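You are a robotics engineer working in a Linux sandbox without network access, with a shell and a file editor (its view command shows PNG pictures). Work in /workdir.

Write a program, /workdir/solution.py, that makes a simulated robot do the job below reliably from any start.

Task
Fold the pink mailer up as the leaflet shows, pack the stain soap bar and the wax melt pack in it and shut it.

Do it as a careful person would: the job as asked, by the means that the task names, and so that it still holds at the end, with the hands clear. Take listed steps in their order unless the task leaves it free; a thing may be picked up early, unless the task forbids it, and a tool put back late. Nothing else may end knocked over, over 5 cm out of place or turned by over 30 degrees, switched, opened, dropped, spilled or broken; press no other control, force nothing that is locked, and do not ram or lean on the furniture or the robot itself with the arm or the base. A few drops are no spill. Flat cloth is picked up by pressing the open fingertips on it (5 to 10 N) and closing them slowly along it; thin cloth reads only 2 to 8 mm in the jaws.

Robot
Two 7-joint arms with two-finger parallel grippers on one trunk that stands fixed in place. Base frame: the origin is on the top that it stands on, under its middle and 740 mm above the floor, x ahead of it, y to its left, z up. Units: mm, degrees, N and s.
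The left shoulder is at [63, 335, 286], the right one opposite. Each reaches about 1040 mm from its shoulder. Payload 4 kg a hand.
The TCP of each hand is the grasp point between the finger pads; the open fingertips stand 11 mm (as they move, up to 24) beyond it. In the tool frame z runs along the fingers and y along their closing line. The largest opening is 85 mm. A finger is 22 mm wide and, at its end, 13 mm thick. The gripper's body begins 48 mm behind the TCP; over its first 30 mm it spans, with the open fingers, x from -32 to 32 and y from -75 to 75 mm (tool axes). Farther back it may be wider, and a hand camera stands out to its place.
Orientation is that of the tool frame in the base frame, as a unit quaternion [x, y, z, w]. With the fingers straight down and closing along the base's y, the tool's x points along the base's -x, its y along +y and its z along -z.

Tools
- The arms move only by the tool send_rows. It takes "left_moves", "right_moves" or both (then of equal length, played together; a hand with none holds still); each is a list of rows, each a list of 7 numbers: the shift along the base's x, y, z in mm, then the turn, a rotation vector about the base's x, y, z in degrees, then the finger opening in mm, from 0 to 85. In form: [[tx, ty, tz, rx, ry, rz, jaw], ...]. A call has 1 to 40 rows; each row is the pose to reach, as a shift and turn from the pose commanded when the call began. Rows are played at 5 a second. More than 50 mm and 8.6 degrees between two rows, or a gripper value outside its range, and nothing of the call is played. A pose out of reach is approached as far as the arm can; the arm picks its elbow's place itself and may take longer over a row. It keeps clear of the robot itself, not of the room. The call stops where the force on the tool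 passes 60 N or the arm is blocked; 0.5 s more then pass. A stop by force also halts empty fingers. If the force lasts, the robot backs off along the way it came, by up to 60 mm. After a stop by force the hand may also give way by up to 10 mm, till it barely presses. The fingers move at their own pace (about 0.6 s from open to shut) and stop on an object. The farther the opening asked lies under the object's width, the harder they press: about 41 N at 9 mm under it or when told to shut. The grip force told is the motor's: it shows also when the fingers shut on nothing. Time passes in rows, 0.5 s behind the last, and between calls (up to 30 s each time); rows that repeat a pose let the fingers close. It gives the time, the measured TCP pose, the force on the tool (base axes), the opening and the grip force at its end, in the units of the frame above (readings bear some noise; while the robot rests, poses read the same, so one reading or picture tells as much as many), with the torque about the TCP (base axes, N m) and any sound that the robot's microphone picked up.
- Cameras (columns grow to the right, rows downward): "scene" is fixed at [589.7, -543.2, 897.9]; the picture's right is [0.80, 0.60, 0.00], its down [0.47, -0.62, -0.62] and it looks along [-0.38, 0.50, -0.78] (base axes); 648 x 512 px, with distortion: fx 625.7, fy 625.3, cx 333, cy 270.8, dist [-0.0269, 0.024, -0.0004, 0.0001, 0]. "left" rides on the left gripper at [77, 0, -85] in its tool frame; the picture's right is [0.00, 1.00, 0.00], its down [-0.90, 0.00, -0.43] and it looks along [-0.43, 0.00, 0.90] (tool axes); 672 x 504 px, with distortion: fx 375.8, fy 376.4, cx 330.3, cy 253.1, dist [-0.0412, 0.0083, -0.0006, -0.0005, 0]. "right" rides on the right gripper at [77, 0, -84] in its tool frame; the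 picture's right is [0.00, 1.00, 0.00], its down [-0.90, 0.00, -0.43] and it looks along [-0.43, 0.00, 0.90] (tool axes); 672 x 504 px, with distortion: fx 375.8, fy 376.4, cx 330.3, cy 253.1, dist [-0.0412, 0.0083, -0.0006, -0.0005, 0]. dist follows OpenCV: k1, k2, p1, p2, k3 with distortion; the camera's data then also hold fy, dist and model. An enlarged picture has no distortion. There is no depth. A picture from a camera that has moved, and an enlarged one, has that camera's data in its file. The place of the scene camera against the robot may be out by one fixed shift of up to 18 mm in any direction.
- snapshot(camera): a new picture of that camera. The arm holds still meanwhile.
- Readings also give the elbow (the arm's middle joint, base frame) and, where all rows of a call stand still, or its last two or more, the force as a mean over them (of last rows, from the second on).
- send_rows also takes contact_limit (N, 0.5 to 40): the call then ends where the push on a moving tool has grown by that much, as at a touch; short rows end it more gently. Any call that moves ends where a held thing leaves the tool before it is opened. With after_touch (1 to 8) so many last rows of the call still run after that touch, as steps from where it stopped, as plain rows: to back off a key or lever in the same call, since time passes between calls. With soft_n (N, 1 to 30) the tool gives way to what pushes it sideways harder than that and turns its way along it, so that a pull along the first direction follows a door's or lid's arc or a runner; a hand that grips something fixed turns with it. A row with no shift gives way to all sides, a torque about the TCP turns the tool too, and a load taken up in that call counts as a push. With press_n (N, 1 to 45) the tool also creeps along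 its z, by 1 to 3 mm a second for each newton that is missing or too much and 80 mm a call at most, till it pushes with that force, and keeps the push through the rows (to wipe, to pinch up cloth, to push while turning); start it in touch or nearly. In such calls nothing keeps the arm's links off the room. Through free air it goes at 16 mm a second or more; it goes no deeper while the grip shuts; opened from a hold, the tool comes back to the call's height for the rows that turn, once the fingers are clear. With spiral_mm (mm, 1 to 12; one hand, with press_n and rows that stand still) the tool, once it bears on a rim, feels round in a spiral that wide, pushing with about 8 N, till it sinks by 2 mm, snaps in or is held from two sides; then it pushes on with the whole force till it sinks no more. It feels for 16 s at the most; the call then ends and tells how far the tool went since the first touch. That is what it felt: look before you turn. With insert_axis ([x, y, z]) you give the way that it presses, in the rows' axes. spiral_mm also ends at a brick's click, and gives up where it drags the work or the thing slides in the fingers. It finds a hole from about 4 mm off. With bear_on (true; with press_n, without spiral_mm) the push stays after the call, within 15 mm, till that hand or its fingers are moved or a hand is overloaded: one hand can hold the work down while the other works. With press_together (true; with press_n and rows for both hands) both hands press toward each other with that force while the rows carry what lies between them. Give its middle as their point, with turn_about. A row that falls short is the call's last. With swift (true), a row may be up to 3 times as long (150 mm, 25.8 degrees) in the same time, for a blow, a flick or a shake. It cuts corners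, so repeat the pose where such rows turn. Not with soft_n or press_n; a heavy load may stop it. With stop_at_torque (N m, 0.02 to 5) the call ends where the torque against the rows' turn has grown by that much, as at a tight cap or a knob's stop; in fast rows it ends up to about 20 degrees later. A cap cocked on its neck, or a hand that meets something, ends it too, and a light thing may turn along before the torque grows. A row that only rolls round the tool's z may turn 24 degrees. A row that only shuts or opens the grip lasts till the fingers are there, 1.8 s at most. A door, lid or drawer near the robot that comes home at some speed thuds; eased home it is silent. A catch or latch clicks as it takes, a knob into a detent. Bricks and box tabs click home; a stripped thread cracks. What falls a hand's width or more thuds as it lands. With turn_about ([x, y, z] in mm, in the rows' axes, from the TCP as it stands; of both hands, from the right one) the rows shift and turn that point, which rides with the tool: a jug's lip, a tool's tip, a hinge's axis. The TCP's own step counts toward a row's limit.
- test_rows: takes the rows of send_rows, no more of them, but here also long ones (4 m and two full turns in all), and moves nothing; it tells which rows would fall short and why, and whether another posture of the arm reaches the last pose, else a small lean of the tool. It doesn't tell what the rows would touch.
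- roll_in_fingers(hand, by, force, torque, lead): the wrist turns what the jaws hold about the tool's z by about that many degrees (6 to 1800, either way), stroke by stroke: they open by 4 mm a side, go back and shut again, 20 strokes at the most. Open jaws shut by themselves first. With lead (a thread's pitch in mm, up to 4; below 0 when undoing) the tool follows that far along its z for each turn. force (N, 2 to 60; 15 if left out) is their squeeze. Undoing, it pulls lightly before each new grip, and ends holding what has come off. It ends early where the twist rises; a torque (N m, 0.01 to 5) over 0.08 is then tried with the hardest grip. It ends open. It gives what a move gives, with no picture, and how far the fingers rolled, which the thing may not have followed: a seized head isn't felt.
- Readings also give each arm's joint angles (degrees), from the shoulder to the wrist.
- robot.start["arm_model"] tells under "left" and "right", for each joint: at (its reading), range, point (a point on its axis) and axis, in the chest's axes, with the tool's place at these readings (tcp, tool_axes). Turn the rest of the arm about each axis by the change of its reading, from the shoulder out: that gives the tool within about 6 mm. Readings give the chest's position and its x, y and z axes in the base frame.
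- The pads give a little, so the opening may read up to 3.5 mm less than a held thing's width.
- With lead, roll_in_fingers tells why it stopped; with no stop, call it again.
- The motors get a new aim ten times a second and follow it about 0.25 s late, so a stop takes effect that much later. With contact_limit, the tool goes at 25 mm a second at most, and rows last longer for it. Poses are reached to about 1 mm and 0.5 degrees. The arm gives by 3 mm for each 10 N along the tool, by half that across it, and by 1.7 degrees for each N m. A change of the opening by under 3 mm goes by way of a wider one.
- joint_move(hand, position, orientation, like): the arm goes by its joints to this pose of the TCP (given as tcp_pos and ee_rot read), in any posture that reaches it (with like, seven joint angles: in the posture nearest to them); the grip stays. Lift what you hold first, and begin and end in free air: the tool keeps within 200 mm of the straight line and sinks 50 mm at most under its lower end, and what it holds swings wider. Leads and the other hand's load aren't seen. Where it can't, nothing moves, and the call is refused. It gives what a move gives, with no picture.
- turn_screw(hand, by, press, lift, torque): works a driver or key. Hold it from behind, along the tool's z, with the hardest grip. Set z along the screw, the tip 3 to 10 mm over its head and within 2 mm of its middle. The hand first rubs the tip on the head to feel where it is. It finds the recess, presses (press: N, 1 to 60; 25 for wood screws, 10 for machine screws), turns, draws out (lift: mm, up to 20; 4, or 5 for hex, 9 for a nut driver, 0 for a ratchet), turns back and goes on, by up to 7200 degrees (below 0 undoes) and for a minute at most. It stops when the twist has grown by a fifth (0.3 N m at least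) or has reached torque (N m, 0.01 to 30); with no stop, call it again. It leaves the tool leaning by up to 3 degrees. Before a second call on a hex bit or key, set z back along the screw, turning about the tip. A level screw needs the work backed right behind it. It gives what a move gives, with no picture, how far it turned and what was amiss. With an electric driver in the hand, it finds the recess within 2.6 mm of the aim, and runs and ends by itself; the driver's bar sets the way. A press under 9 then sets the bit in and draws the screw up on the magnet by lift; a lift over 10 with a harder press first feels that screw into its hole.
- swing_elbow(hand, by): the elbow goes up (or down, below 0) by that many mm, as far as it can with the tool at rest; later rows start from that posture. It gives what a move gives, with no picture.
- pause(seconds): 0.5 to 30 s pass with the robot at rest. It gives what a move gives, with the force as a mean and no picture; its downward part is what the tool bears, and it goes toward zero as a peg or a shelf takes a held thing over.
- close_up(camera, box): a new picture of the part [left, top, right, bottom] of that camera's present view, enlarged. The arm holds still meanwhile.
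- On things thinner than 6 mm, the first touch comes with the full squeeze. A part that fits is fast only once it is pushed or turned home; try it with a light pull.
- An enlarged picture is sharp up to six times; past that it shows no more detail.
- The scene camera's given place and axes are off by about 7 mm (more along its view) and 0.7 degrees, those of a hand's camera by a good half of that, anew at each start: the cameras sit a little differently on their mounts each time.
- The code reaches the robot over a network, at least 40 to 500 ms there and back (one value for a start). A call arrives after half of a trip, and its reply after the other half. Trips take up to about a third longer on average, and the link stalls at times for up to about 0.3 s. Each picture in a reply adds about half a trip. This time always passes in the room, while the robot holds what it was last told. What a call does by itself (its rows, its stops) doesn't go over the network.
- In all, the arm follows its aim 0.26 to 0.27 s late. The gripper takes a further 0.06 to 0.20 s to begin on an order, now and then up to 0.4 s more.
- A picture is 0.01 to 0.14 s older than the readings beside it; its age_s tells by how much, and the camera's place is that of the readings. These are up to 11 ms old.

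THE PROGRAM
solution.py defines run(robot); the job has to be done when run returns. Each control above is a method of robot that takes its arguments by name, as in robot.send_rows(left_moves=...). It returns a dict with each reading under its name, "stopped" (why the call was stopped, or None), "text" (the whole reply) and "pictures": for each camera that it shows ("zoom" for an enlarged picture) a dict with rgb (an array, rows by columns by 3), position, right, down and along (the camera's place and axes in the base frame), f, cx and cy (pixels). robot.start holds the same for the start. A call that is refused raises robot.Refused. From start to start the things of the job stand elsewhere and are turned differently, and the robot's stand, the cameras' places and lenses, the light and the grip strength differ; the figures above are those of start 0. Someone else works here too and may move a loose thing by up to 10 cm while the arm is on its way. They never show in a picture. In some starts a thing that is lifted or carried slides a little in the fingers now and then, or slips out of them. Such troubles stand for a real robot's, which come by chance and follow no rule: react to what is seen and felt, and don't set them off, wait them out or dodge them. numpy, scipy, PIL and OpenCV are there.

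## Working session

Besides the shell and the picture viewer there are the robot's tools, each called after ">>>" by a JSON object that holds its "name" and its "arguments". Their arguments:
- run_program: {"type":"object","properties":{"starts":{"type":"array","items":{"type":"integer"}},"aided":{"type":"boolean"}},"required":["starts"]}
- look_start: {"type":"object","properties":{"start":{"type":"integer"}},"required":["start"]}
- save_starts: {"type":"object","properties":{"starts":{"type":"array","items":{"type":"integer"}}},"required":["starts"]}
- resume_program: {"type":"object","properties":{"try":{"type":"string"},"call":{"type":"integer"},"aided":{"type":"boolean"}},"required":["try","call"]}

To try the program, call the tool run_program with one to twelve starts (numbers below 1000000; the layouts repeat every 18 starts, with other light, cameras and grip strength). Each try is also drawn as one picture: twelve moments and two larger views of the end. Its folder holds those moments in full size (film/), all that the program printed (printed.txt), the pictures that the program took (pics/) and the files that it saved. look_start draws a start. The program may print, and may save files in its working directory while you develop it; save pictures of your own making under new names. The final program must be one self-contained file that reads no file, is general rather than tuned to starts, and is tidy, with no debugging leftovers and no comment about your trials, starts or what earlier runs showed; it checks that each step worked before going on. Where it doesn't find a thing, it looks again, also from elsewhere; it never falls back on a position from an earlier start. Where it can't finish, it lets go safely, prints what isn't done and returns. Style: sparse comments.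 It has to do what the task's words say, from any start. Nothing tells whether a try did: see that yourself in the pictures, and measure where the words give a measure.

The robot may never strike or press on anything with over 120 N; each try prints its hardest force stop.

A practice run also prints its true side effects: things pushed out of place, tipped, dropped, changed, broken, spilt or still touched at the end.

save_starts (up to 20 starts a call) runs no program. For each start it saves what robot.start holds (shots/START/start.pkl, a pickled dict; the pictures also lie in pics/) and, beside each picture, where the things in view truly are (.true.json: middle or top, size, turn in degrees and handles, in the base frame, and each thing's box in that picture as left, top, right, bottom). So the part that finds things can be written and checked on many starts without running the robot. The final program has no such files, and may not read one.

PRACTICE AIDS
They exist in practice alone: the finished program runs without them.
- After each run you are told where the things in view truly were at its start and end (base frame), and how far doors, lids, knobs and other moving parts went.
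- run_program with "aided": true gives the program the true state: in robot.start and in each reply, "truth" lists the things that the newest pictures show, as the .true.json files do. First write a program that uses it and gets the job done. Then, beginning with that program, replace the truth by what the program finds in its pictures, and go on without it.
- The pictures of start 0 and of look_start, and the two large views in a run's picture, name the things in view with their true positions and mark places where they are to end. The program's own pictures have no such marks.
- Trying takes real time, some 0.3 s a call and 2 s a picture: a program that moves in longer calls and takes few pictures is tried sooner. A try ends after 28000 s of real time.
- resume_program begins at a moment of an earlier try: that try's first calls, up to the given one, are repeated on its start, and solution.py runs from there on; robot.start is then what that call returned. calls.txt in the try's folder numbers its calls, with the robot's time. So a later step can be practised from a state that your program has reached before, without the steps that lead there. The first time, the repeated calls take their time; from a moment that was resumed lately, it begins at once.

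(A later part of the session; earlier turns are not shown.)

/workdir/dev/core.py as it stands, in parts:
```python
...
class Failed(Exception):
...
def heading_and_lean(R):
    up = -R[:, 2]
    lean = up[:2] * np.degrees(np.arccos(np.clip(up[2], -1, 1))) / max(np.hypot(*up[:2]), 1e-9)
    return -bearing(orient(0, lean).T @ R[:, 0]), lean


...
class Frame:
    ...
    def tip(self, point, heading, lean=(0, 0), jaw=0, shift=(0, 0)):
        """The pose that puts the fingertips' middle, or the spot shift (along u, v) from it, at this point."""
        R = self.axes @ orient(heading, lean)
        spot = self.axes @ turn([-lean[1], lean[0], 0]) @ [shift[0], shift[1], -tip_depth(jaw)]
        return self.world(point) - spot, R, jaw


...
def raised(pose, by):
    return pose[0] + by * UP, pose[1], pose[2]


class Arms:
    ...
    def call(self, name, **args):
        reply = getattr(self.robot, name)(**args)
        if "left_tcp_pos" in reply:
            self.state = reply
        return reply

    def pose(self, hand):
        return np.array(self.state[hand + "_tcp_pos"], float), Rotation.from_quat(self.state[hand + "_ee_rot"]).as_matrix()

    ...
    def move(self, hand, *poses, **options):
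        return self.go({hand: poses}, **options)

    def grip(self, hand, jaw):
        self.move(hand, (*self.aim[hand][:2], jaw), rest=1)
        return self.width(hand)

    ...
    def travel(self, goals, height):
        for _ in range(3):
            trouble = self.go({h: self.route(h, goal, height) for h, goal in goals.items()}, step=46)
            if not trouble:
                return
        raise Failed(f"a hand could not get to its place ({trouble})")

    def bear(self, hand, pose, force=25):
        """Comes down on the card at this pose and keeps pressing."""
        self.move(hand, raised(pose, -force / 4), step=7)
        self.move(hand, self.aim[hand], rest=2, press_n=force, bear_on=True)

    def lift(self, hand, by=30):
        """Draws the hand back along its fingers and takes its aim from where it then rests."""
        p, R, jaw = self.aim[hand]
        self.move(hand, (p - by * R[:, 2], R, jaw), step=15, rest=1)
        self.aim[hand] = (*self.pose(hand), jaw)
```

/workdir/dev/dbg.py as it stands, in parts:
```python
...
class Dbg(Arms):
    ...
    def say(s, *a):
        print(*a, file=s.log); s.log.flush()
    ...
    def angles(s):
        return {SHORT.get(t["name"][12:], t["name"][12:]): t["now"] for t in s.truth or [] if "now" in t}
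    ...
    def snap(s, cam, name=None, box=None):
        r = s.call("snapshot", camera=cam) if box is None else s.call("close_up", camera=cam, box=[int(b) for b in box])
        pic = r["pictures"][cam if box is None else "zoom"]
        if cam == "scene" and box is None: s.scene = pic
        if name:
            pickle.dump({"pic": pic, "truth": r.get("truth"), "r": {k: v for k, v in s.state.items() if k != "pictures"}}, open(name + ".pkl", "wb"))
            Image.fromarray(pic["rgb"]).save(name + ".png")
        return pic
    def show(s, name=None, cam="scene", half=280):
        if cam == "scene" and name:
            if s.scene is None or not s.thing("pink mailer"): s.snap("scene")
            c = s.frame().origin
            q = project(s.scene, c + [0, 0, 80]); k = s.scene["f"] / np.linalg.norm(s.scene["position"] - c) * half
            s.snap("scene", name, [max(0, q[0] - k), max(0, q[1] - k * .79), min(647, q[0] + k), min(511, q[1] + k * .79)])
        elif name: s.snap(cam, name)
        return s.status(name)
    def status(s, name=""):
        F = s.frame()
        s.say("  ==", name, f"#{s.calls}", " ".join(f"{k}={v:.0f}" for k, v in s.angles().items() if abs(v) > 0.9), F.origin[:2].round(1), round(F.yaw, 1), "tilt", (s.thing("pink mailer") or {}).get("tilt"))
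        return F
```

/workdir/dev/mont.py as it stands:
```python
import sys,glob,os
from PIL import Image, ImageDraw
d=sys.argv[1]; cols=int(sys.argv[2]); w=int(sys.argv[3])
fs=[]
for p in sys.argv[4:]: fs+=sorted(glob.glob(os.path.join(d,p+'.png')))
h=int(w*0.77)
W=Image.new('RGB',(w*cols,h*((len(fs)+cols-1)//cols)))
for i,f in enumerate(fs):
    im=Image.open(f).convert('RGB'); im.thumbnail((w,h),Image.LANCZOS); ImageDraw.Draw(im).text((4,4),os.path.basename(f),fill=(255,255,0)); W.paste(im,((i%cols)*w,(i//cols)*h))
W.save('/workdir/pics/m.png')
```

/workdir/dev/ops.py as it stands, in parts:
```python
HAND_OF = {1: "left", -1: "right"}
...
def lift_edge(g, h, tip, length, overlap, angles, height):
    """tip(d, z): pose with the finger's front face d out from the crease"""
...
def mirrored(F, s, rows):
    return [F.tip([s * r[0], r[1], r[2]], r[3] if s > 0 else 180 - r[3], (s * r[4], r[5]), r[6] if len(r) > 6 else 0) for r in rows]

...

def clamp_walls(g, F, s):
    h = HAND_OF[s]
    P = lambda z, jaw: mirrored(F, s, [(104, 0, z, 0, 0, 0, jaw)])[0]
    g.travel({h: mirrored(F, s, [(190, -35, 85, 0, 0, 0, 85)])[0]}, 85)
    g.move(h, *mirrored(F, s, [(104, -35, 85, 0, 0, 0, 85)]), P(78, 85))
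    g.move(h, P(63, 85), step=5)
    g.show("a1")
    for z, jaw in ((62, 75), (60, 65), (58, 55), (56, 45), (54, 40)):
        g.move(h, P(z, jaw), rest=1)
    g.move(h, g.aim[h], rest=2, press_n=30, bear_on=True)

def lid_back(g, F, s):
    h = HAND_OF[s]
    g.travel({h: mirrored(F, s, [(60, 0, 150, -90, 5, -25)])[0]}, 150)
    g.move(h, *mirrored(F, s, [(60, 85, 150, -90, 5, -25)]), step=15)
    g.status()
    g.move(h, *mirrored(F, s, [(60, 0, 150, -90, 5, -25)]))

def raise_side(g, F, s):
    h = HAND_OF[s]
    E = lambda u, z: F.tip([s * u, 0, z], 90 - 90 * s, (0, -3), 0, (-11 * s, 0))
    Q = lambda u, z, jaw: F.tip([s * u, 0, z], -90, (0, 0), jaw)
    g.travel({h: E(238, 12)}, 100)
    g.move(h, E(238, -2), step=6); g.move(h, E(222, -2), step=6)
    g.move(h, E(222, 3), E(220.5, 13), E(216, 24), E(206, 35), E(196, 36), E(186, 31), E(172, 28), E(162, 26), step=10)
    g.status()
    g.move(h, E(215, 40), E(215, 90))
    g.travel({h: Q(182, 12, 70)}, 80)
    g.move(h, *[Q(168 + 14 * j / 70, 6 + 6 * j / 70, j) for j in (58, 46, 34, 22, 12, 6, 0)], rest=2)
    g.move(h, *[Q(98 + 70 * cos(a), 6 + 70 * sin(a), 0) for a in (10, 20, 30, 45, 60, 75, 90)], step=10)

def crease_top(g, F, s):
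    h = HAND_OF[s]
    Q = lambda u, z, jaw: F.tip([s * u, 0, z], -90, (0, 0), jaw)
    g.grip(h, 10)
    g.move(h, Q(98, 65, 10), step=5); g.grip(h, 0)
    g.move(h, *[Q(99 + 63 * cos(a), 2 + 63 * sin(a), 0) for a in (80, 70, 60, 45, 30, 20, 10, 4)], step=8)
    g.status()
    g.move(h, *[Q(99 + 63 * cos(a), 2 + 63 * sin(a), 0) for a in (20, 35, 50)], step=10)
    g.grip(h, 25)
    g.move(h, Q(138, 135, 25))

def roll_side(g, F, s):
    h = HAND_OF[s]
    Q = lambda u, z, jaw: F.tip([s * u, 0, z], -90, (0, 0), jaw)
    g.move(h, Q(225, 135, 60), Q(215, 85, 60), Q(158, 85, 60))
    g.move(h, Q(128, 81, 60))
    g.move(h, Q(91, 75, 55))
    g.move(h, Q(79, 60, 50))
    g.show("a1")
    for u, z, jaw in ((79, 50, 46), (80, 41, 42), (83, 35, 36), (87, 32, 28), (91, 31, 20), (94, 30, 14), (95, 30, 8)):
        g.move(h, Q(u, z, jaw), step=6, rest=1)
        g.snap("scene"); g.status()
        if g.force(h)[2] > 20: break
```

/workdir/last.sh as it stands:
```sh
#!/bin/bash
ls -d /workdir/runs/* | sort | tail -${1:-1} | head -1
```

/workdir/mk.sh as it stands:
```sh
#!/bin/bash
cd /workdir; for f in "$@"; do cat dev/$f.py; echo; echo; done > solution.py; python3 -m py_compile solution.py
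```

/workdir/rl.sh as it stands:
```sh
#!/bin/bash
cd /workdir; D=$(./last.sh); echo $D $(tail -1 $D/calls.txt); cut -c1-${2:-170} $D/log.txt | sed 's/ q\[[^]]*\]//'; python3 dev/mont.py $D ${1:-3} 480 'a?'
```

```bash
cd /workdir; ./rl.sh 2
```

```text
/workdir/runs/034_start10 132 258.6 s snapshot
  ==  #1 ri=1 rt=-1 lfe=69 lbe=68 rbe=69 rfe=69 li=1 F=92 B=91 [283.   -0.8] 90.0 tilt 0
#2 t196 l tip[188,1,23] e[0.6,-0.4,-9.0] F[0.3,0.1,0.2] w0.0 lfe=69 lbe=59 rfe=69 rbe=69 F=92 B=79
#3 t199 l tip[60,0,150] e[-0.3,-0.4,0.0] F[-0.1,-1.1,-0.6] w0.0 L=5
#4 t201 l tip[60,87,150] e[-0.2,0.8,0.3] F[-0.9,0.4,-0.8] w0.0 B=73
  ==  #4 lfe=69 lbe=59 L=5 li=1 F=92 B=73 rbe=69 rfe=69 [284.1  -1. ] 90.3 tilt 0
#5 t202 l tip[60,1,151] e[0.2,-0.2,0.6] F[-0.4,-0.7,-0.2] w0.0 
#6 t206 l tip[248,-2,12] e[-0.7,-1.2,0.2] F[0.1,-0.0,-1.2] w0.0 
#7 t208 l tip[249,-1,1] e[-0.1,-0.5,2.5] F[0.1,0.8,7.0] w0.0 
#8 t209 l tip[240,-1,0] e[1.9,0.7,2.0] F[3.9,0.4,5.9] w0.0 F=77
#9 t213 l tip[181,0,26] e[0.1,-0.3,0.1] F[0.1,-0.2,0.0] w0.0 lfe=66 F=75
  ==  #9 lfe=66 lbe=59 rfe=69 rbe=69 li=1 B=73 F=75 [284.8  -8.6] 90.3 tilt 0
#10 t215 l tip[235,1,90] e[0.9,0.6,0.1] F[-0.1,0.1,0.0] w0.0 
#11 t218 l tip[190,1,13] e[0.0,0.4,0.4] F[0.2,0.1,-0.5] w70.4 
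#12 t221 l tip[176,1,6] e[0.3,0.3,0.1] F[-0.2,-0.2,-0.0] w0.0 
#13 t225 l tip[105,1,77] e[-0.4,0.1,0.6] F[0.3,0.4,0.1] w0.0 
  == a0 #14 lfe=66 lbe=59 rbe=69 rfe=69 li=1 B=73 [284.7  -8.7] 90.3 tilt 0
#15 t227 l tip[106,1,76] e[-0.1,0.1,0.6] F[-0.1,0.0,-0.1] w9.9 
#16 t228 l tip[105,1,65] e[-0.9,-0.1,0.5] F[0.4,0.5,0.2] w9.9 
#17 t230 l tip[105,1,66] e[-0.8,-0.2,0.5] F[-0.0,0.2,-0.0] w0.0 
#18 t234 l tip[170,2,7] e[0.1,0.7,0.3] F[0.3,0.5,-0.3] w0.0 
  ==  #18 lfe=66 lbe=59 rbe=69 rfe=69 li=1 B=73 [284.7  -8.7] 90.3 tilt 0
#19 t236 l tip[147,1,51] e[-0.4,-0.1,0.7] F[-0.6,0.3,-0.2] w0.0 
#20 t237 l tip[147,1,51] e[-0.3,-0.2,0.5] F[0.2,0.0,0.1] w24.8 
#21 t239 l tip[146,1,135] e[0.2,0.3,0.1] F[0.8,-0.4,-0.4] w24.8 
#22 t242 l tip[165,2,86] e[-0.9,0.7,0.8] F[-0.6,-0.6,0.2] w59.9 
#23 t243 l tip[135,1,80] e[-0.7,0.0,-0.7] F[-0.0,-0.2,0.4] w59.9 
#24 t244 l tip[98,1,75] e[-0.6,0.0,0.4] F[-0.4,-0.6,0.2] w54.8 
#25 t246 l tip[87,1,60] e[0.1,0.1,0.3] F[1.0,0.3,0.3] w49.7 
  == a1 #26 lfe=66 lbe=59 rbe=69 rfe=69 li=1 B=73 [284.7  -8.7] 90.3 tilt 0
#27 t248 l tip[87,1,50] e[0.2,-0.3,0.4] F[0.8,-0.3,-0.5] w46.1 
  ==  #28 lfe=66 lbe=59 rbe=69 rfe=69 li=1 B=73 [284.7  -8.7] 90.3 tilt 0
#29 t249 l tip[88,2,41] e[-0.2,0.7,0.2] F[-0.1,0.4,1.2] w42.0 
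  ==  #30 lfe=66 lbe=59 rbe=69 rfe=69 B=73 F=75 [284.8  -8.6] 90.3 tilt 0
#31 t251 l tip[90,1,36] e[-0.4,-0.1,0.5] F[0.1,-0.1,-0.4] w36.0 
  ==  #32 lfe=66 lbe=59 rbe=69 rfe=69 li=1 B=73 [284.7  -8.7] 90.3 tilt 0
#33 t253 l tip[95,1,33] e[-0.0,-0.1,0.6] F[-0.2,0.0,0.5] w28.0 
  ==  #34 rbe=69 lfe=66 rfe=69 lbe=59 li=1 [284.7  -8.7] 90.3 tilt 0
#35 t254 l tip[98,2,31] e[-0.5,0.5,0.1] F[-0.5,0.1,0.9] w19.9 
  ==  #36 rbe=69 rfe=69 lfe=66 lbe=59 li=1 [284.7  -8.7] 90.3 tilt 0
#37 t256 l tip[102,2,31] e[-0.3,0.4,0.8] F[1.1,-0.3,-0.5] w13.8 
  ==  #38 rbe=69 rfe=69 lfe=66 lbe=59 li=1 [284.7  -8.7] 90.3 tilt 0
#39 t257 l tip[103,1,31] e[0.2,0.3,0.7] F[0.1,-0.2,1.1] w8.2 
  ==  #40 rbe=69 rfe=69 lfe=66 lbe=59 li=1 [284.7  -8.7] 90.3 tilt 0
  == a2 #41 rbe=69 rfe=69 lfe=66 lbe=59 li=1 [284.7  -8.7] 90.3 tilt 0
  == a3 #42 rbe=69 rfe=69 lfe=66 lbe=59 li=1 [284.7  -8.7] 90.3 tilt 0
```

View /workdir/pics/m.png

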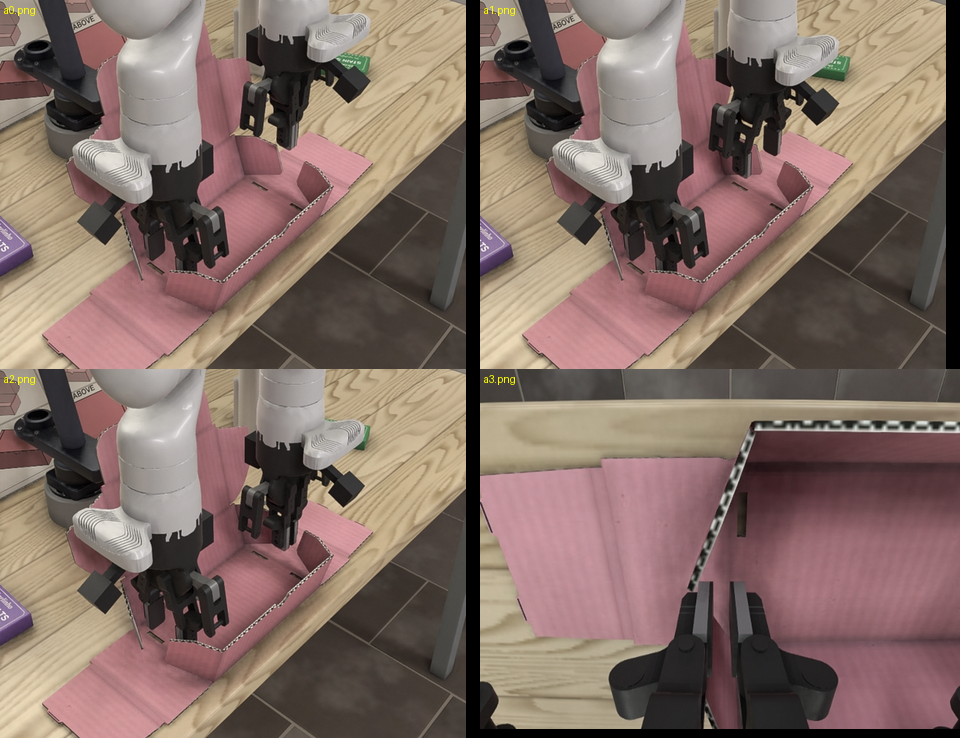

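```bash
cd /workdir
cat > dev/e22.py <<'E'
def run(robot):
    g = Dbg(robot); g.snap("scene")
    F = g.status()
    h, s = "right", -1
    P = lambda z, jaw, u=104: mirrored(F, s, [(u, 0, z, 0, 0, 0, jaw)])[0]
    g.show("a0", "right")
    for z, jaw in ((62, 75), (60, 65), (58, 55), (56, 45)):
        g.move(h, P(z, jaw), rest=1)
    g.snap("right", "a1", [200, 250, 470, 470]); g.say(heading_and_lean(g.pose(h)[1]))
    g.call("pause", seconds=15); g.move(h, g.aim[h]); g.say(heading_and_lean(g.pose(h)[1]))
    g.snap("right", "a2", [200, 250, 470, 470]); g.status()
    g.move(h, P(52, 45), rest=1); g.say(heading_and_lean(g.pose(h)[1]))
    g.snap("right", "a3", [200, 250, 470, 470]); g.status()
    g.call("pause", seconds=15); g.move(h, g.aim[h]); g.say(heading_and_lean(g.pose(h)[1]))
    g.snap("right", "a4", [200, 250, 470, 470]); g.show("a5")
E
./mk.sh core dbg ops e22
```

```text
(no output)
```

>>> {"name": "resume_program", "arguments": {"try": "033_start10", "call": 83, "aided": true}}

```text
start 10: the program ran to its end; ended at 237 s after 16 calls; force stops 0; side effects: gift box left front ear is still touched; gift box left dust is still touched; gift box left back ear is still touched; gift box right inner is still touched; picture: runs/035_start10/film.png
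truly, at the start (base frame, mm): pink mailer middle [214.0, 93.0, 2.0], turned 112.0 degrees; stain soap bar middle [166.0, 394.0, 10.0], turned -157.0 degrees; pink mailer inside top [210.0, 92.0, 3.0], turned 112.0 degrees; wax melt pack middle [89.0, -202.0, 10.0], turned -3.0 degrees; pink mailer left front ear middle [343.0, 15.0, 2.0], turned to -0.0 degrees (shut 90.0, open 0.0); pink mailer front wall middle [298.0, 128.0, 2.0], turned to 0.0 degrees (shut 90.0, open 0.0); pink mailer left outer wall middle [264.0, -27.0, 2.0], turned to -0.0 degrees (shut 90.0, open 0.0); pink mailer left wall top middle [277.0, -59.0, 2.0], turned to 0.0 degrees (shut 90.0, open 0.0); pink mailer left inner wall middle [290.0, -91.0, 2.0], turned to 0.0 degrees (shut 90.0, open 0.0); pink mailer left back ear middle [178.0, -53.0, 2.0], turned to 0.0 degrees (shut 90.0, open 0.0); pink mailer right front ear middle [250.0, 239.0, 2.0], turned to -0.0 degrees (shut 90.0, open 0.0); pink mailer back wall middle [130.0, 59.0, 2.0], turned to -0.0 degrees (shut 90.0, open 0.0); pink mailer right outer wall middle [165.0, 213.0, 2.0], turned to -0.0 degrees (shut 90.0, open 0.0); pink mailer right wall top middle [151.0, 246.0, 2.0], turned to 0.0 degrees (shut 90.0, open 0.0); pink mailer left lid wing middle [90.0, -77.0, 2.0], turned to 0.0 degrees (shut 90.0, open 0.0)
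truly, at the end (base frame, mm): pink mailer middle [283.0, -1.0, 2.0], turned 90.0 degrees; pink mailer inside top [279.0, -1.0, 3.0], turned 90.0 degrees; wax melt pack middle [89.0, -202.0, 10.0], turned -3.0 degrees; pink mailer right inner wall middle [283.0, 199.0, 1.0], turned to 1.3 degrees (shut 90.0, open 0.0); pink mailer right wall top middle [283.0, 164.0, 1.0], turned to -1.0 degrees (shut 90.0, open 0.0); pink mailer left front ear middle [319.0, -105.0, 33.0], turned to 69.1 degrees (shut 90.0, open 0.0); pink mailer left back ear middle [249.0, -105.0, 31.0], turned to 68.1 degrees (shut 90.0, open 0.0); pink mailer right outer wall middle [283.0, 129.0, 2.0], turned to -0.2 degrees (shut 90.0, open 0.0); pink mailer left lid wing middle [222.0, -111.0, 123.0], turned to -4.4 degrees (shut 90.0, open 0.0); pink mailer left outer wall middle [283.0, -131.0, 2.0], turned to 0.1 degrees (shut 90.0, open 0.0); pink mailer right back ear middle [249.0, 104.0, 31.0], turned to 68.9 degrees (shut 90.0, open 0.0); pink mailer right front ear middle [319.0, 104.0, 34.0], turned to 69.0 degrees (shut 90.0, open 0.0); pink mailer left wall top middle [283.0, -165.0, 2.0], turned to -0.1 degrees (shut 90.0, open 0.0); pink mailer left inner wall middle [283.0, -200.0, 2.0], turned to 1.0 degrees (shut 90.0, open 0.0); pink mailer front wall middle [344.0, -1.0, 33.0], turned to 85.7 degrees (shut 90.0, open 0.0); pink mailer back wall middle [225.0, -1.0, 33.0], turned to 91.8 degrees (shut 90.0, open 0.0)
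truly, parts that move: pink mailer left front ear turns from 90 (shut) to 0 (open) degrees: -0 at the start, -3.1 to 134.4 on the way, 69.1 at the end; pink mailer front wall turns from 90 (shut) to 0 (open) degrees: 0 at the start, 0 to 91.1 on the way, 85.7 at the end; pink mailer left outer wall turns from 90 (shut) to 0 (open) degrees: -0 at the start, -0 to 0.2 on the way, 0.1 at the end; pink mailer left wall top turns from 90 (shut) to 0 (open) degrees: 0 at the start, -1.2 to 0 on the way, -0.1 at the end; pink mailer left inner wall turns from 90 (shut) to 0 (open) degrees: 0 at the start, 0 to 1.4 on the way, 1 at the end; pink mailer left back ear turns from 90 (shut) to 0 (open) degrees: 0 at the start, -4.5 to 132.3 on the way, 68.1 at the end; pink mailer right front ear turns from 90 (shut) to 0 (open) degrees: -0 at the start, -3.1 to 134.8 on the way, 69 at the end; pink mailer back wall turns from 90 (shut) to 0 (open) degrees: -0 at the start, -0 to 91.8 on the way, 91.8 at the end
```

```bash
cd /workdir; ./rl.sh 3
```

```text
/workdir/runs/035_start10 99 237.1 s close_up
  ==  #1 ri=1 rt=-1 lfe=69 lbe=68 rbe=69 rfe=69 lt=-1 li=1 B=74 F=69 [283.   -0.8] 90.0 tilt 0
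  == a0 #2 ri=1 rt=-1 lfe=69 lbe=68 rbe=69 rfe=69 lt=-1 li=1 B=74 F=69 [283.   -0.8] 90.0 tilt 0
#3 t186 r tip[-103,-1,64] e[0.5,-0.7,1.5] F[-0.9,-0.8,11.4] w76.8 lfe=69 lbe=68 rbe=69 rfe=69 B=78 F=74
#4 t192 r tip[-103,0,63] e[0.7,-0.4,2.2] F[-0.2,-0.2,12.2] w66.8 lw=-3 B=82 F=80
#5 t194 r tip[-103,0,61] e[0.7,-0.5,2.4] F[-2.1,0.4,13.0] w57.0 lw=-5 F=87 B=87
#6 t200 r tip[-103,0,59] e[0.8,-0.5,2.5] F[-0.9,-0.5,12.9] w46.8 lw=-8 L=-5 F=91
(np.float64(-90.16208130496294), array([ 0.32393185, -0.16253905]))
#9 t217 r tip[-104,-1,58] e[0.3,-1.1,2.0] F[-0.9,-1.1,10.8] w46.1 lw=-3 L=-2 B=90
(np.float64(-90.3241619614083), array([ 0.24243169, -0.24380719]))
  ==  #10 ri=1 rt=-1 lfe=68 lbe=68 lw=-3 rbe=69 rfe=69 li=1 L=-2 B=90 [283.   -0.8] 90.0 tilt 0
#11 t219 r tip[-103,-2,57] e[0.4,-1.8,4.6] F[-2.8,-2.3,16.2] w46.8 lw=-4 F=85
(np.float64(-90.16208130496294), array([ 0.56670369, -0.40600009]))
  ==  #12 ri=1 rt=-1 lfe=69 lbe=68 lw=-4 rbe=69 rfe=69 li=1 F=86 B=92 [283.   -0.8] 90.0 tilt 0
#14 t236 r tip[-103,-2,56] e[0.7,-1.9,4.2] F[-2.2,-2.6,15.8] w46.8 
(np.float64(-90.16208130496294), array([ 0.56670369, -0.40600009]))
  == a5 #16 ri=1 rt=-1 lfe=69 lbe=68 lw=-4 rbe=69 rfe=69 li=1 F=86 B=92 [283.   -0.8] 90.0 tilt 0
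```

View /workdir/pics/m.png

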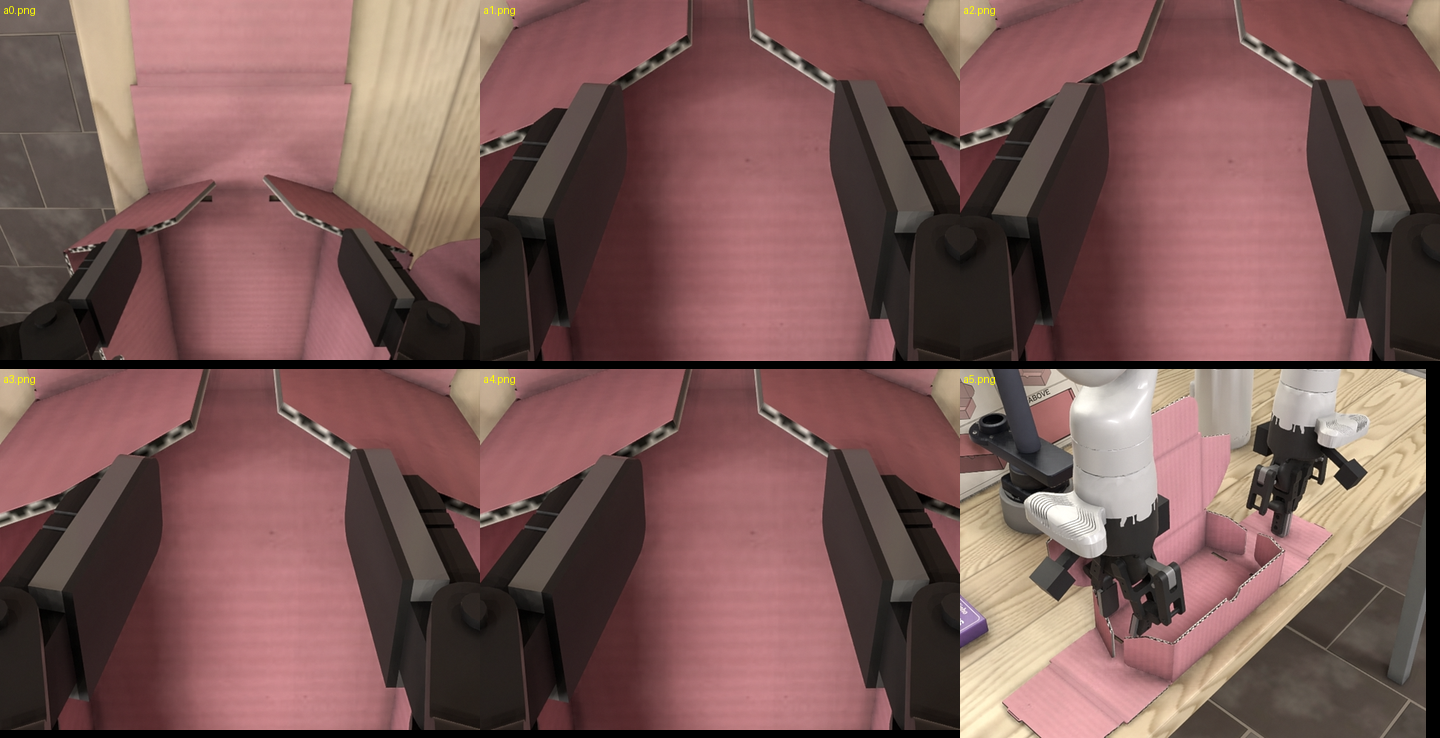

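```bash
cd /workdir
python3 - <<'E'
s=open('dev/ops.py').read()
a=s.index("def clamp_walls"); b=s.index("def lid_back")
s=s[:a]+'''def hold_floor(g, F, s):
    pose, = mirrored(F, s, [(45, -2, 3, -90, 12, -8)])
    g.travel({HAND_OF[s]: raised(pose, 12)}, 100)
    g.bear(HAND_OF[s], pose, 35)

def clamp_walls(g, F, s):
    h = HAND_OF[s]
    P = lambda z, jaw: mirrored(F, s, [(107, 0, z, 0, 0, 0, jaw)])[0]
    g.move(h, raised(g.aim[h], 70))
    g.move(h, *mirrored(F, s, [(107, -35, 95, -90, 0, -10)]))
    g.travel({h: mirrored(F, s, [(107, -35, 85, 0, 0, 0, 85)])[0]}, 85)
    g.move(h, P(78, 85))
    g.move(h, P(64, 85), step=5)
    g.move(h, *[P(z, jaw) for z, jaw in ((63.5, 80), (63, 75), (62.3, 70), (61.5, 65), (60.5, 60), (59.5, 55), (58.5, 50), (57.5, 46))], rest=1)

'''+s[b:]
s=s.replace("""    g.grip(h, 25)
    g.move(h, Q(138, 135, 25))

def roll_side(g, F, s):
    h = HAND_OF[s]
    Q = lambda u, z, jaw: F.tip([s * u, 0, z], -90, (0, 0), jaw)
""","""
def roll_side(g, F, s):
    h = HAND_OF[s]
    Q = lambda u, z, jaw: F.tip([s * u, 0, z], -90, (0, 0), jaw)
    g.grip(h, 25)
    g.move(h, Q(138, 135, 25))
""")
open('dev/ops.py','w').write(s)
E
cat > dev/e21.py <<'E'
def run(robot):
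    g = Dbg(robot); g.snap("scene")
    F = g.status()
    hold_floor(g, F, -1)
    g.lift("left")
    raise_side(g, F, 1)
    crease_top(g, F, 1)
    g.lift("right")
    clamp_walls(g, F, -1)
    g.show("a0"); g.show("a4", "right")
    roll_side(g, F, 1)
    g.show("a2"); g.show("a3", "left"); g.show("a5", "right")
E
./mk.sh core dbg ops e21
```

```text
(no output)
```

>>> {"name": "resume_program", "arguments": {"try": "033_start10", "call": 79, "aided": true}}

```text
start 10: the program ran to its end; ended at 257 s after 52 calls; force stops 1, the hardest at 60 N; side effects: none; picture: runs/036_start10/film.png
truly, at the start (base frame, mm): pink mailer middle [214.0, 93.0, 2.0], turned 112.0 degrees; stain soap bar middle [166.0, 394.0, 10.0], turned -157.0 degrees; pink mailer inside top [210.0, 92.0, 3.0], turned 112.0 degrees; wax melt pack middle [89.0, -202.0, 10.0], turned -3.0 degrees; pink mailer left front ear middle [343.0, 15.0, 2.0], turned to -0.0 degrees (shut 90.0, open 0.0); pink mailer front wall middle [298.0, 128.0, 2.0], turned to 0.0 degrees (shut 90.0, open 0.0); pink mailer left outer wall middle [264.0, -27.0, 2.0], turned to -0.0 degrees (shut 90.0, open 0.0); pink mailer left wall top middle [277.0, -59.0, 2.0], turned to 0.0 degrees (shut 90.0, open 0.0); pink mailer left inner wall middle [290.0, -91.0, 2.0], turned to 0.0 degrees (shut 90.0, open 0.0); pink mailer left back ear middle [178.0, -53.0, 2.0], turned to 0.0 degrees (shut 90.0, open 0.0); pink mailer right front ear middle [250.0, 239.0, 2.0], turned to -0.0 degrees (shut 90.0, open 0.0); pink mailer back wall middle [130.0, 59.0, 2.0], turned to -0.0 degrees (shut 90.0, open 0.0); pink mailer right outer wall middle [165.0, 213.0, 2.0], turned to -0.0 degrees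 (shut 90.0, open 0.0); pink mailer right wall top middle [151.0, 246.0, 2.0], turned to 0.0 degrees (shut 90.0, open 0.0); pink mailer left lid wing middle [90.0, -77.0, 2.0], turned to 0.0 degrees (shut 90.0, open 0.0)
truly, at the end (base frame, mm): pink mailer middle [279.0, -61.0, 2.0], turned 90.0 degrees; stain soap bar middle [166.0, 394.0, 10.0], turned -157.0 degrees; pink mailer inside top [275.0, -61.0, 3.0], turned 90.0 degrees; wax melt pack middle [89.0, -202.0, 10.0], turned -3.0 degrees; pink mailer right wall top middle [278.0, 104.0, 2.0], turned to -1.6 degrees (shut 90.0, open 0.0); pink mailer right outer wall middle [278.0, 69.0, 2.0], turned to 0.3 degrees (shut 90.0, open 0.0); pink mailer right inner wall middle [278.0, 136.0, 13.0], turned to 23.7 degrees (shut 90.0, open 0.0); pink mailer right front ear middle [325.0, 44.0, 38.0], turned to 68.3 degrees (shut 90.0, open 0.0); pink mailer right back ear middle [234.0, 44.0, 37.0], turned to 68.3 degrees (shut 90.0, open 0.0); pink mailer left front ear middle [327.0, -165.0, 38.0], turned to 67.8 degrees (shut 90.0, open 0.0); pink mailer left back ear middle [235.0, -166.0, 37.0], turned to 66.8 degrees (shut 90.0, open 0.0); pink mailer front wall middle [349.0, -60.0, 31.0], turned to 69.5 degrees (shut 90.0, open 0.0); pink mailer back wall middle [211.0, -61.0, 32.0], turned to 73.4 degrees (shut 90.0, open 0.0); pink mailer lid middle [193.0, -61.0, 119.0], turned to 7.6 degrees (shut 90.0, open 0.0); pink mailer left outer wall middle [280.0, -191.0, 2.0], turned to 0.2 degrees (shut 90.0, open 0.0); pink mailer left lid wing middle [194.0, -172.0, 119.0], turned to 0.5 degrees (shut 90.0, open 0.0)
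truly, parts that move: pink mailer left front ear turns from 90 (shut) to 0 (open) degrees: -0 at the start, -3.1 to 134.4 on the way, 67.8 at the end; pink mailer front wall turns from 90 (shut) to 0 (open) degrees: 0 at the start, 0 to 76.5 on the way, 69.5 at the end; pink mailer left outer wall turns from 90 (shut) to 0 (open) degrees: -0 at the start, -0 to 0.6 on the way, 0.2 at the end; pink mailer left wall top turns from 90 (shut) to 0 (open) degrees: 0 at the start, -1.2 to 0 on the way, -0.4 at the end; pink mailer left inner wall turns from 90 (shut) to 0 (open) degrees: 0 at the start, 0 to 1.4 on the way, 1.1 at the end; pink mailer left back ear turns from 90 (shut) to 0 (open) degrees: 0 at the start, -4.5 to 132.3 on the way, 66.8 at the end; pink mailer right front ear turns from 90 (shut) to 0 (open) degrees: -0 at the start, -3.1 to 134.8 on the way, 68.3 at the end; pink mailer back wall turns from 90 (shut) to 0 (open) degrees: -0 at the start, -0 to 81 on the way, 73.4 at the end
```

```bash
cd /workdir; ./rl.sh 3
```

```text
/workdir/runs/036_start10 131 256.5 s snapshot
  ==  #1 ri=1 rt=-1 lfe=69 rbe=69 rfe=69 lt=-1 lbe=68 li=1 F=70 [283.   -0.7] 90.0 tilt 0
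#2 t179 r tip[-46,-2,15] e[-0.9,-0.4,0.4] F[-0.6,0.2,0.3] w0.0 lfe=69 lbe=68 F=70 B=74 rbe=69 rfe=69 L=8
#3 t180 r tip[-46,-2,4] e[-0.9,-0.3,9.8] F[-4.1,2.3,24.2] w0.0 
#4 t182 r tip[-46,-2,4] e[-0.8,-0.3,9.6] F[-7.7,4.7,33.6] w0.0 
#5 t184 l tip[187,1,23] e[0.2,-0.1,-8.8] F[0.6,-0.4,0.9] w0.0 
#6 t188 l tip[250,0,12] e[1.2,0.2,0.0] F[0.3,0.3,-0.4] w0.0 
#7 t189 l tip[249,-1,0] e[0.6,-0.5,2.2] F[0.6,-1.9,6.4] w0.0 
#8 t190 l tip[240,0,0] e[6.9,0.5,2.3] F[13.0,-3.8,3.5] w0.0 
#9 t194 l tip[249,1,36] e[37.9,5.2,10.1] F[-0.9,0.3,-0.1] w0.0 ri=19
    ['stopped in row 15 (right hand): the force on the tool passed its limit at 60 N (the readings are from after the stop); the commanded pose is now the measured one']
  ==  #9 F=70 ri=19 B=73 lfe=68 rt=1 lbe=67 rfe=68 L=8 rbe=68 [285.  -37.4] 91.9 tilt 0
#10 t196 l tip[263,-7,91] e[0.0,-0.1,0.7] F[-0.2,0.0,-0.1] w0.0 
#11 t199 l tip[219,-5,12] e[0.1,0.2,-0.2] F[-0.7,0.1,0.0] w69.8 
#12 t202 l tip[215,-5,10] e[4.1,-0.7,3.6] F[8.7,-2.0,12.9] w24.1 ri=15 rt=-2
#13 t206 l tip[148,-5,76] e[0.7,-0.1,0.2] F[2.0,0.9,0.0] w3.4 ri=78 rt=13 ro=15
#14 t207 l tip[147,-5,76] e[-0.3,0.0,0.1] F[1.3,-0.0,0.2] w10.4 rt=12
#15 t208 l tip[148,-5,64] e[0.1,-0.3,-0.5] F[0.7,0.6,-0.8] w10.0 ri=89 ro=6
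#16 t210 l tip[148,-5,65] e[0.5,-0.4,-0.3] F[1.0,-0.1,0.6] w3.5 ri=91
#18 t215 l tip[222,-4,6] e[0.1,1.1,-0.8] F[-1.0,-0.1,1.8] w0.1 ri=6 rt=-4 ro=0
  ==  #18 ri=6 F=70 rt=-4 B=73 rfe=68 rbe=68 lfe=68 lbe=67 L=8 [279.2 -60.6] 90.3 tilt 0
#19 t217 l tip[199,-5,50] e[0.2,-0.1,-0.1] F[0.1,0.6,-0.5] w0.1 ri=24 rt=-2
#20 t218 r tip[3,-15,34] e[-4.2,-4.3,1.1] F[-0.3,0.1,0.6] w0.0 
#21 t220 r tip[5,-15,104] e[1.3,-0.0,0.0] F[0.2,-0.4,0.5] w0.0 
#22 t221 r tip[-46,-39,94] e[1.1,-0.8,-0.9] F[0.3,1.0,-1.3] w0.0 
#23 t225 r tip[-46,-38,85] e[0.9,0.7,0.4] F[-1.1,-0.2,-0.1] w84.9 
#24 t226 r tip[-47,-3,79] e[0.2,0.8,0.9] F[0.1,0.3,0.2] w84.9 
#25 t228 r tip[-47,-3,64] e[0.5,1.0,0.2] F[0.9,0.1,-0.6] w84.9 
#26 t232 r tip[-46,-3,58] e[1.1,0.6,0.1] F[0.1,-0.0,0.1] w46.5 
  == a0 #27 ri=24 rt=-2 lfe=68 lbe=67 F=70 B=73 L=8 rfe=68 rbe=68 [279.2 -60.6] 90.3 tilt 0
  == a4 #28 ri=24 rt=-2 lfe=68 lbe=67 F=70 B=73 L=8 rfe=68 rbe=68 [279.2 -60.6] 90.3 tilt 0
#29 t234 l tip[200,-5,50] e[0.4,0.1,-0.5] F[0.0,0.2,-0.0] w25.0 
#30 t236 l tip[198,-5,133] e[0.3,-0.3,-1.5] F[0.0,0.4,-0.7] w25.0 
#31 t239 l tip[218,-4,84] e[0.2,1.0,-1.0] F[-0.6,-1.1,0.6] w60.0 
#32 t240 l tip[187,-5,81] e[-0.5,0.1,-0.5] F[-0.3,-0.4,1.9] w60.0 
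#33 t242 l tip[151,-4,74] e[0.4,0.4,-0.6] F[-0.4,0.0,0.8] w55.1 
#34 t243 l tip[139,-4,59] e[0.0,-0.0,-1.2] F[0.2,-0.2,0.0] w50.6 
  == a1 #35 rfe=68 rbe=68 rt=-2 lfe=68 lbe=67 ri=24 F=70 B=73 L=8 [279.2 -60.6] 90.3 tilt 0
#36 t245 l tip[139,-4,49] e[-0.0,0.8,-1.2] F[-1.3,0.2,-0.4] w46.4 
  ==  #37 rfe=68 rbe=68 rt=-2 ri=24 lfe=68 lbe=67 F=70 B=73 L=8 [279.2 -60.6] 90.3 tilt 0
#38 t247 l tip[140,-4,40] e[-0.0,0.0,-1.1] F[-0.1,-0.2,-1.2] w42.2 
  ==  #39 rfe=68 rbe=68 rt=-2 ri=24 lfe=68 lbe=67 F=70 B=73 L=8 [279.2 -60.6] 90.3 tilt 0
#40 t248 l tip[143,-4,34] e[0.4,-0.0,-0.6] F[-0.5,-0.6,0.3] w36.4 
  ==  #41 rt=-2 rfe=68 rbe=68 ri=24 lfe=68 lbe=67 F=70 B=73 L=8 [279.2 -60.6] 90.3 tilt 0
#42 t250 l tip[147,-4,31] e[0.1,0.5,-0.6] F[0.1,-0.2,0.1] w28.4 
  ==  #43 rt=-2 rfe=68 ri=24 rbe=68 lfe=68 lbe=67 F=70 B=73 L=8 [279.2 -60.6] 90.3 tilt 0
#44 t252 l tip[152,-4,30] e[1.0,0.1,-1.4] F[-0.3,-0.3,0.0] w20.5 
  ==  #45 rt=-2 ri=24 rfe=68 rbe=68 lfe=68 lbe=67 F=70 B=73 L=8 [279.2 -60.6] 90.3 tilt 0
#46 t253 l tip[154,-4,29] e[0.2,0.4,-1.0] F[0.0,0.1,0.0] w14.5 
  ==  #47 rt=-2 ri=24 rfe=68 rbe=68 lfe=68 lbe=67 F=70 B=73 L=8 [279.2 -60.6] 90.3 tilt 0
#48 t255 l tip[155,-4,29] e[0.5,0.1,-1.1] F[1.1,0.2,0.4] w7.9 
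  ==  #49 rt=-2 ri=24 rfe=68 rbe=68 lfe=68 lbe=67 F=70 B=73 L=8 [279.2 -60.6] 90.3 tilt 0
  == a2 #50 rt=-2 ri=24 rfe=68 rbe=68 lfe=68 lbe=67 F=70 B=73 L=8 [279.2 -60.6] 90.3 tilt 0
  == a3 #51 rt=-2 ri=24 rfe=68 rbe=68 lfe=68 lbe=67 F=70 B=73 L=8 [279.2 -60.6] 90.3 tilt 0
  == a5 #52 rt=-2 ri=24 rfe=68 rbe=68 lfe=68 lbe=67 F=70 B=73 L=8 [279.2 -60.6] 90.3 tilt 0
```

View /workdir/pics/m.png

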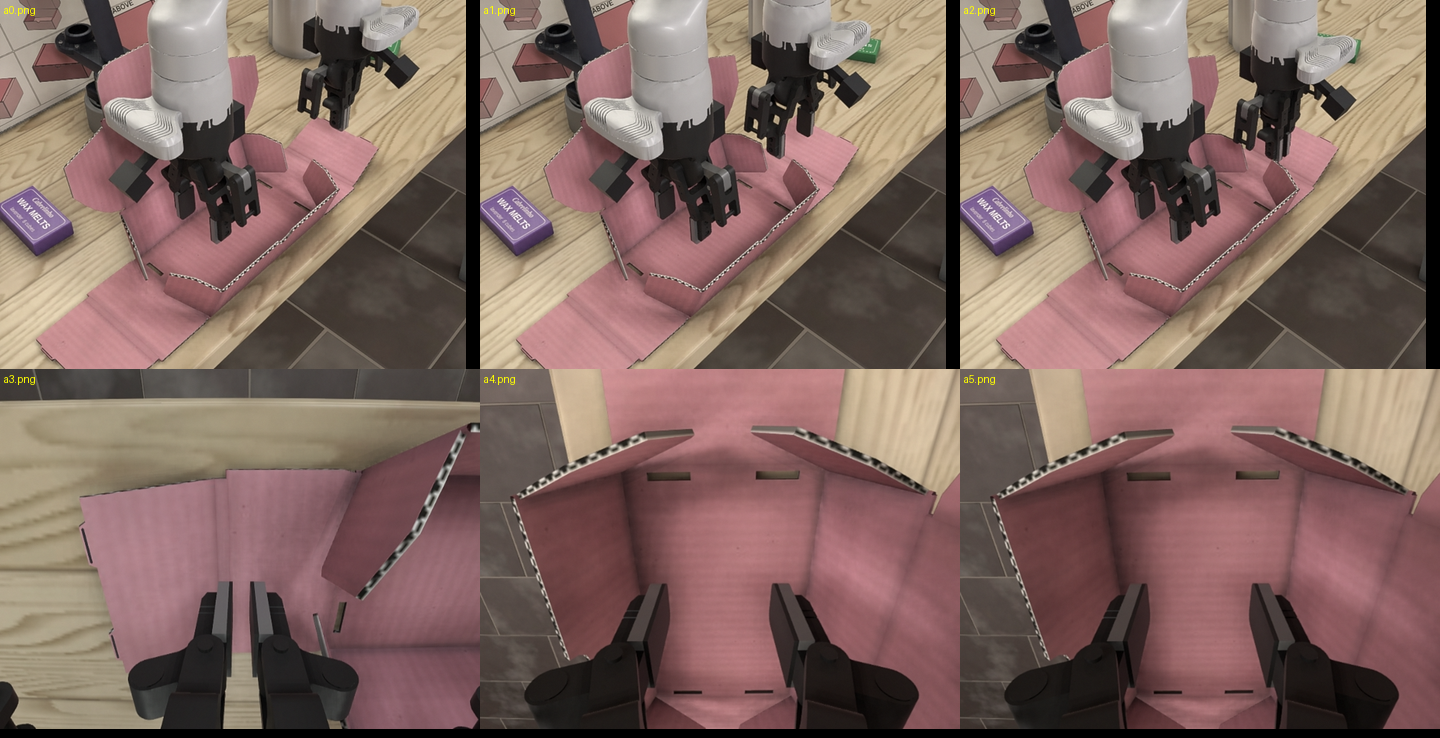

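```bash
cd /workdir
python3 - <<'E'
s=open('dev/ops.py').read()
a=s.index("    g.travel({h: E(238, 12)}, 100)"); b=s.index("    g.status()\n    g.move(h, E(215, 40)")
s=s[:a]+'''    lift_edge(g, h, lambda d, z: E(168 + d, z), 60, 6, [(12, 6, 1), (25, 6, 3), (45, 5, 6), (65, 3, 10), (90, 0, 20), (110, 0, 25)], 100)
'''+s[b:]
s=s.replace("""    g.status()
    g.move(h, E(215, 40)""","""    if g.show("a1") and g.angles().get("ri" if s > 0 else "li", 90) < 70: raise Failed("side")
    g.move(h, E(215, 40)""")
open('dev/ops.py','w').write(s)
E
./mk.sh core dbg ops e21
```

```text
(no output)
```

>>> {"name": "resume_program", "arguments": {"try": "033_start10", "call": 79, "aided": true}}

```text
start 10: the program crashed; ended at 194 s after 10 calls; force stops 1, the hardest at 68 N; side effects: gift box is still touched; gift box right inner is still touched; picture: runs/037_start10/film.png
truly, at the start (base frame, mm): pink mailer middle [214.0, 93.0, 2.0], turned 112.0 degrees; stain soap bar middle [166.0, 394.0, 10.0], turned -157.0 degrees; pink mailer inside top [210.0, 92.0, 3.0], turned 112.0 degrees; wax melt pack middle [89.0, -202.0, 10.0], turned -3.0 degrees; pink mailer left front ear middle [343.0, 15.0, 2.0], turned to -0.0 degrees (shut 90.0, open 0.0); pink mailer front wall middle [298.0, 128.0, 2.0], turned to 0.0 degrees (shut 90.0, open 0.0); pink mailer left outer wall middle [264.0, -27.0, 2.0], turned to -0.0 degrees (shut 90.0, open 0.0); pink mailer left wall top middle [277.0, -59.0, 2.0], turned to 0.0 degrees (shut 90.0, open 0.0); pink mailer left inner wall middle [290.0, -91.0, 2.0], turned to 0.0 degrees (shut 90.0, open 0.0); pink mailer left back ear middle [178.0, -53.0, 2.0], turned to 0.0 degrees (shut 90.0, open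 0.0); pink mailer right front ear middle [250.0, 239.0, 2.0], turned to -0.0 degrees (shut 90.0, open 0.0); pink mailer back wall middle [130.0, 59.0, 2.0], turned to -0.0 degrees (shut 90.0, open 0.0); pink mailer right outer wall middle [165.0, 213.0, 2.0], turned to -0.0 degrees (shut 90.0, open 0.0); pink mailer right wall top middle [151.0, 246.0, 2.0], turned to 0.0 degrees (shut 90.0, open 0.0); pink mailer left lid wing middle [90.0, -77.0, 2.0], turned to 0.0 degrees (shut 90.0, open 0.0)
truly, at the end (base frame, mm): pink mailer middle [283.0, -1.0, 2.0], turned 90.0 degrees; stain soap bar middle [166.0, 394.0, 10.0], turned -157.0 degrees; pink mailer inside top [279.0, -1.0, 3.0], turned 90.0 degrees; wax melt pack middle [89.0, -202.0, 10.0], turned -3.0 degrees; pink mailer right inner wall middle [281.0, 177.0, 33.0], turned to 63.8 degrees (shut 90.0, open 0.0); pink mailer left front ear middle [330.0, -106.0, 38.0], turned to 68.7 degrees (shut 90.0, open 0.0); pink mailer left back ear middle [239.0, -107.0, 37.0], turned to 67.7 degrees (shut 90.0, open 0.0); pink mailer front wall middle [353.0, -1.0, 31.0], turned to 69.5 degrees (shut 90.0, open 0.0); pink mailer left outer wall middle [284.0, -131.0, 2.0], turned to 0.1 degrees (shut 90.0, open 0.0); pink mailer right wall top middle [282.0, 163.0, 3.0], turned to 5.3 degrees (shut 90.0, open 0.0); pink mailer back wall middle [215.0, -2.0, 32.0], turned to 73.7 degrees (shut 90.0, open 0.0); pink mailer right outer wall middle [282.0, 129.0, 2.0], turned to 1.3 degrees (shut 90.0, open 0.0); pink mailer right front ear middle [329.0, 103.0, 38.0], turned to 69.0 degrees (shut 90.0, open 0.0); pink mailer right back ear middle [238.0, 103.0, 37.0], turned to 68.9 degrees (shut 90.0, open 0.0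); pink mailer left wall top middle [284.0, -166.0, 2.0], turned to -1.2 degrees (shut 90.0, open 0.0); pink mailer right lid wing middle [197.0, 108.0, 119.0], turned to 0.5 degrees (shut 90.0, open 0.0)
truly, parts that move: pink mailer left front ear turns from 90 (shut) to 0 (open) degrees: -0 at the start, -0 to 68.8 on the way, 68.7 at the end; pink mailer front wall turns from 90 (shut) to 0 (open) degrees: 0 at the start, 0 to 69.5 on the way, 69.5 at the end; pink mailer left outer wall turns from 90 (shut) to 0 (open) degrees: -0 at the start, -0 to 0.1 on the way, 0.1 at the end; pink mailer left wall top turns from 90 (shut) to 0 (open) degrees: 0 at the start, -1.2 to 0 on the way, -1.2 at the end; pink mailer left inner wall turns from 90 (shut) to 0 (open) degrees: 0 at the start, 0 to 1.1 on the way, 1.1 at the end; pink mailer left back ear turns from 90 (shut) to 0 (open) degrees: 0 at the start, 0 to 67.7 on the way, 67.7 at the end; pink mailer right front ear turns from 90 (shut) to 0 (open) degrees: -0 at the start, -0 to 69 on the way, 69 at the end; pink mailer back wall turns from 90 (shut) to 0 (open) degrees: -0 at the start, -0 to 73.7 on the way, 73.7 at the end
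Traceback (most recent call last):
  File "solution.py", line 399, in run
    raise_side(g, F, 1)
    ~~~~~~~~~~^^^^^^^^^
  File "solution.py", line 363, in raise_side
    if g.show("a1") and g.angles().get("ri" if s > 0 else "li", 90) < 70: raise Failed("side")
                                                                          ^^^^^^^^^^^^^^^^^^^^
<run_path>.Failed: side
```

```bash
cd /workdir; ./rl.sh 3
```

```text
/workdir/runs/037_start10 89 193.4 s close_up
  ==  #1 ri=1 rt=-1 lfe=69 rbe=69 rfe=69 lt=-1 lbe=68 li=1 F=70 [283.   -0.7] 90.0 tilt 0
#2 t179 r tip[-46,-2,15] e[-0.9,-0.4,0.4] F[-0.6,0.2,0.3] w0.0 lfe=69 lbe=68 F=70 B=74 rbe=69 rfe=69 L=8
#3 t180 r tip[-46,-2,4] e[-0.9,-0.3,9.8] F[-4.1,2.3,24.2] w0.0 
#4 t182 r tip[-46,-2,4] e[-0.8,-0.3,9.6] F[-7.6,4.6,33.7] w0.0 
#5 t184 l tip[187,1,23] e[0.7,-0.1,-8.4] F[-0.5,0.3,-0.6] w0.0 
#6 t188 l tip[247,0,14] e[0.6,-0.5,0.1] F[-0.1,-0.0,-0.1] w0.0 
#7 t189 l tip[246,0,0] e[-0.2,0.3,2.3] F[0.5,0.3,6.3] w0.0 
#8 t190 l tip[240,1,0] e[7.1,0.6,2.3] F[13.3,-0.6,7.3] w0.0 
#9 t193 l tip[201,0,57] e[41.3,1.3,25.6] F[0.4,0.1,0.6] w0.0 ri=64 rt=5
    ['stopped in row 10 (left hand): the force on the tool passed its limit at 68 N (the readings are from after the stop); the commanded pose is now the measured one']
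  == a1 #10 ri=64 lfe=69 lbe=68 F=70 rt=5 B=74 ro=1 rfe=69 rbe=69 lt=-1 [282.8  -1.4] 90.3 tilt 0
```

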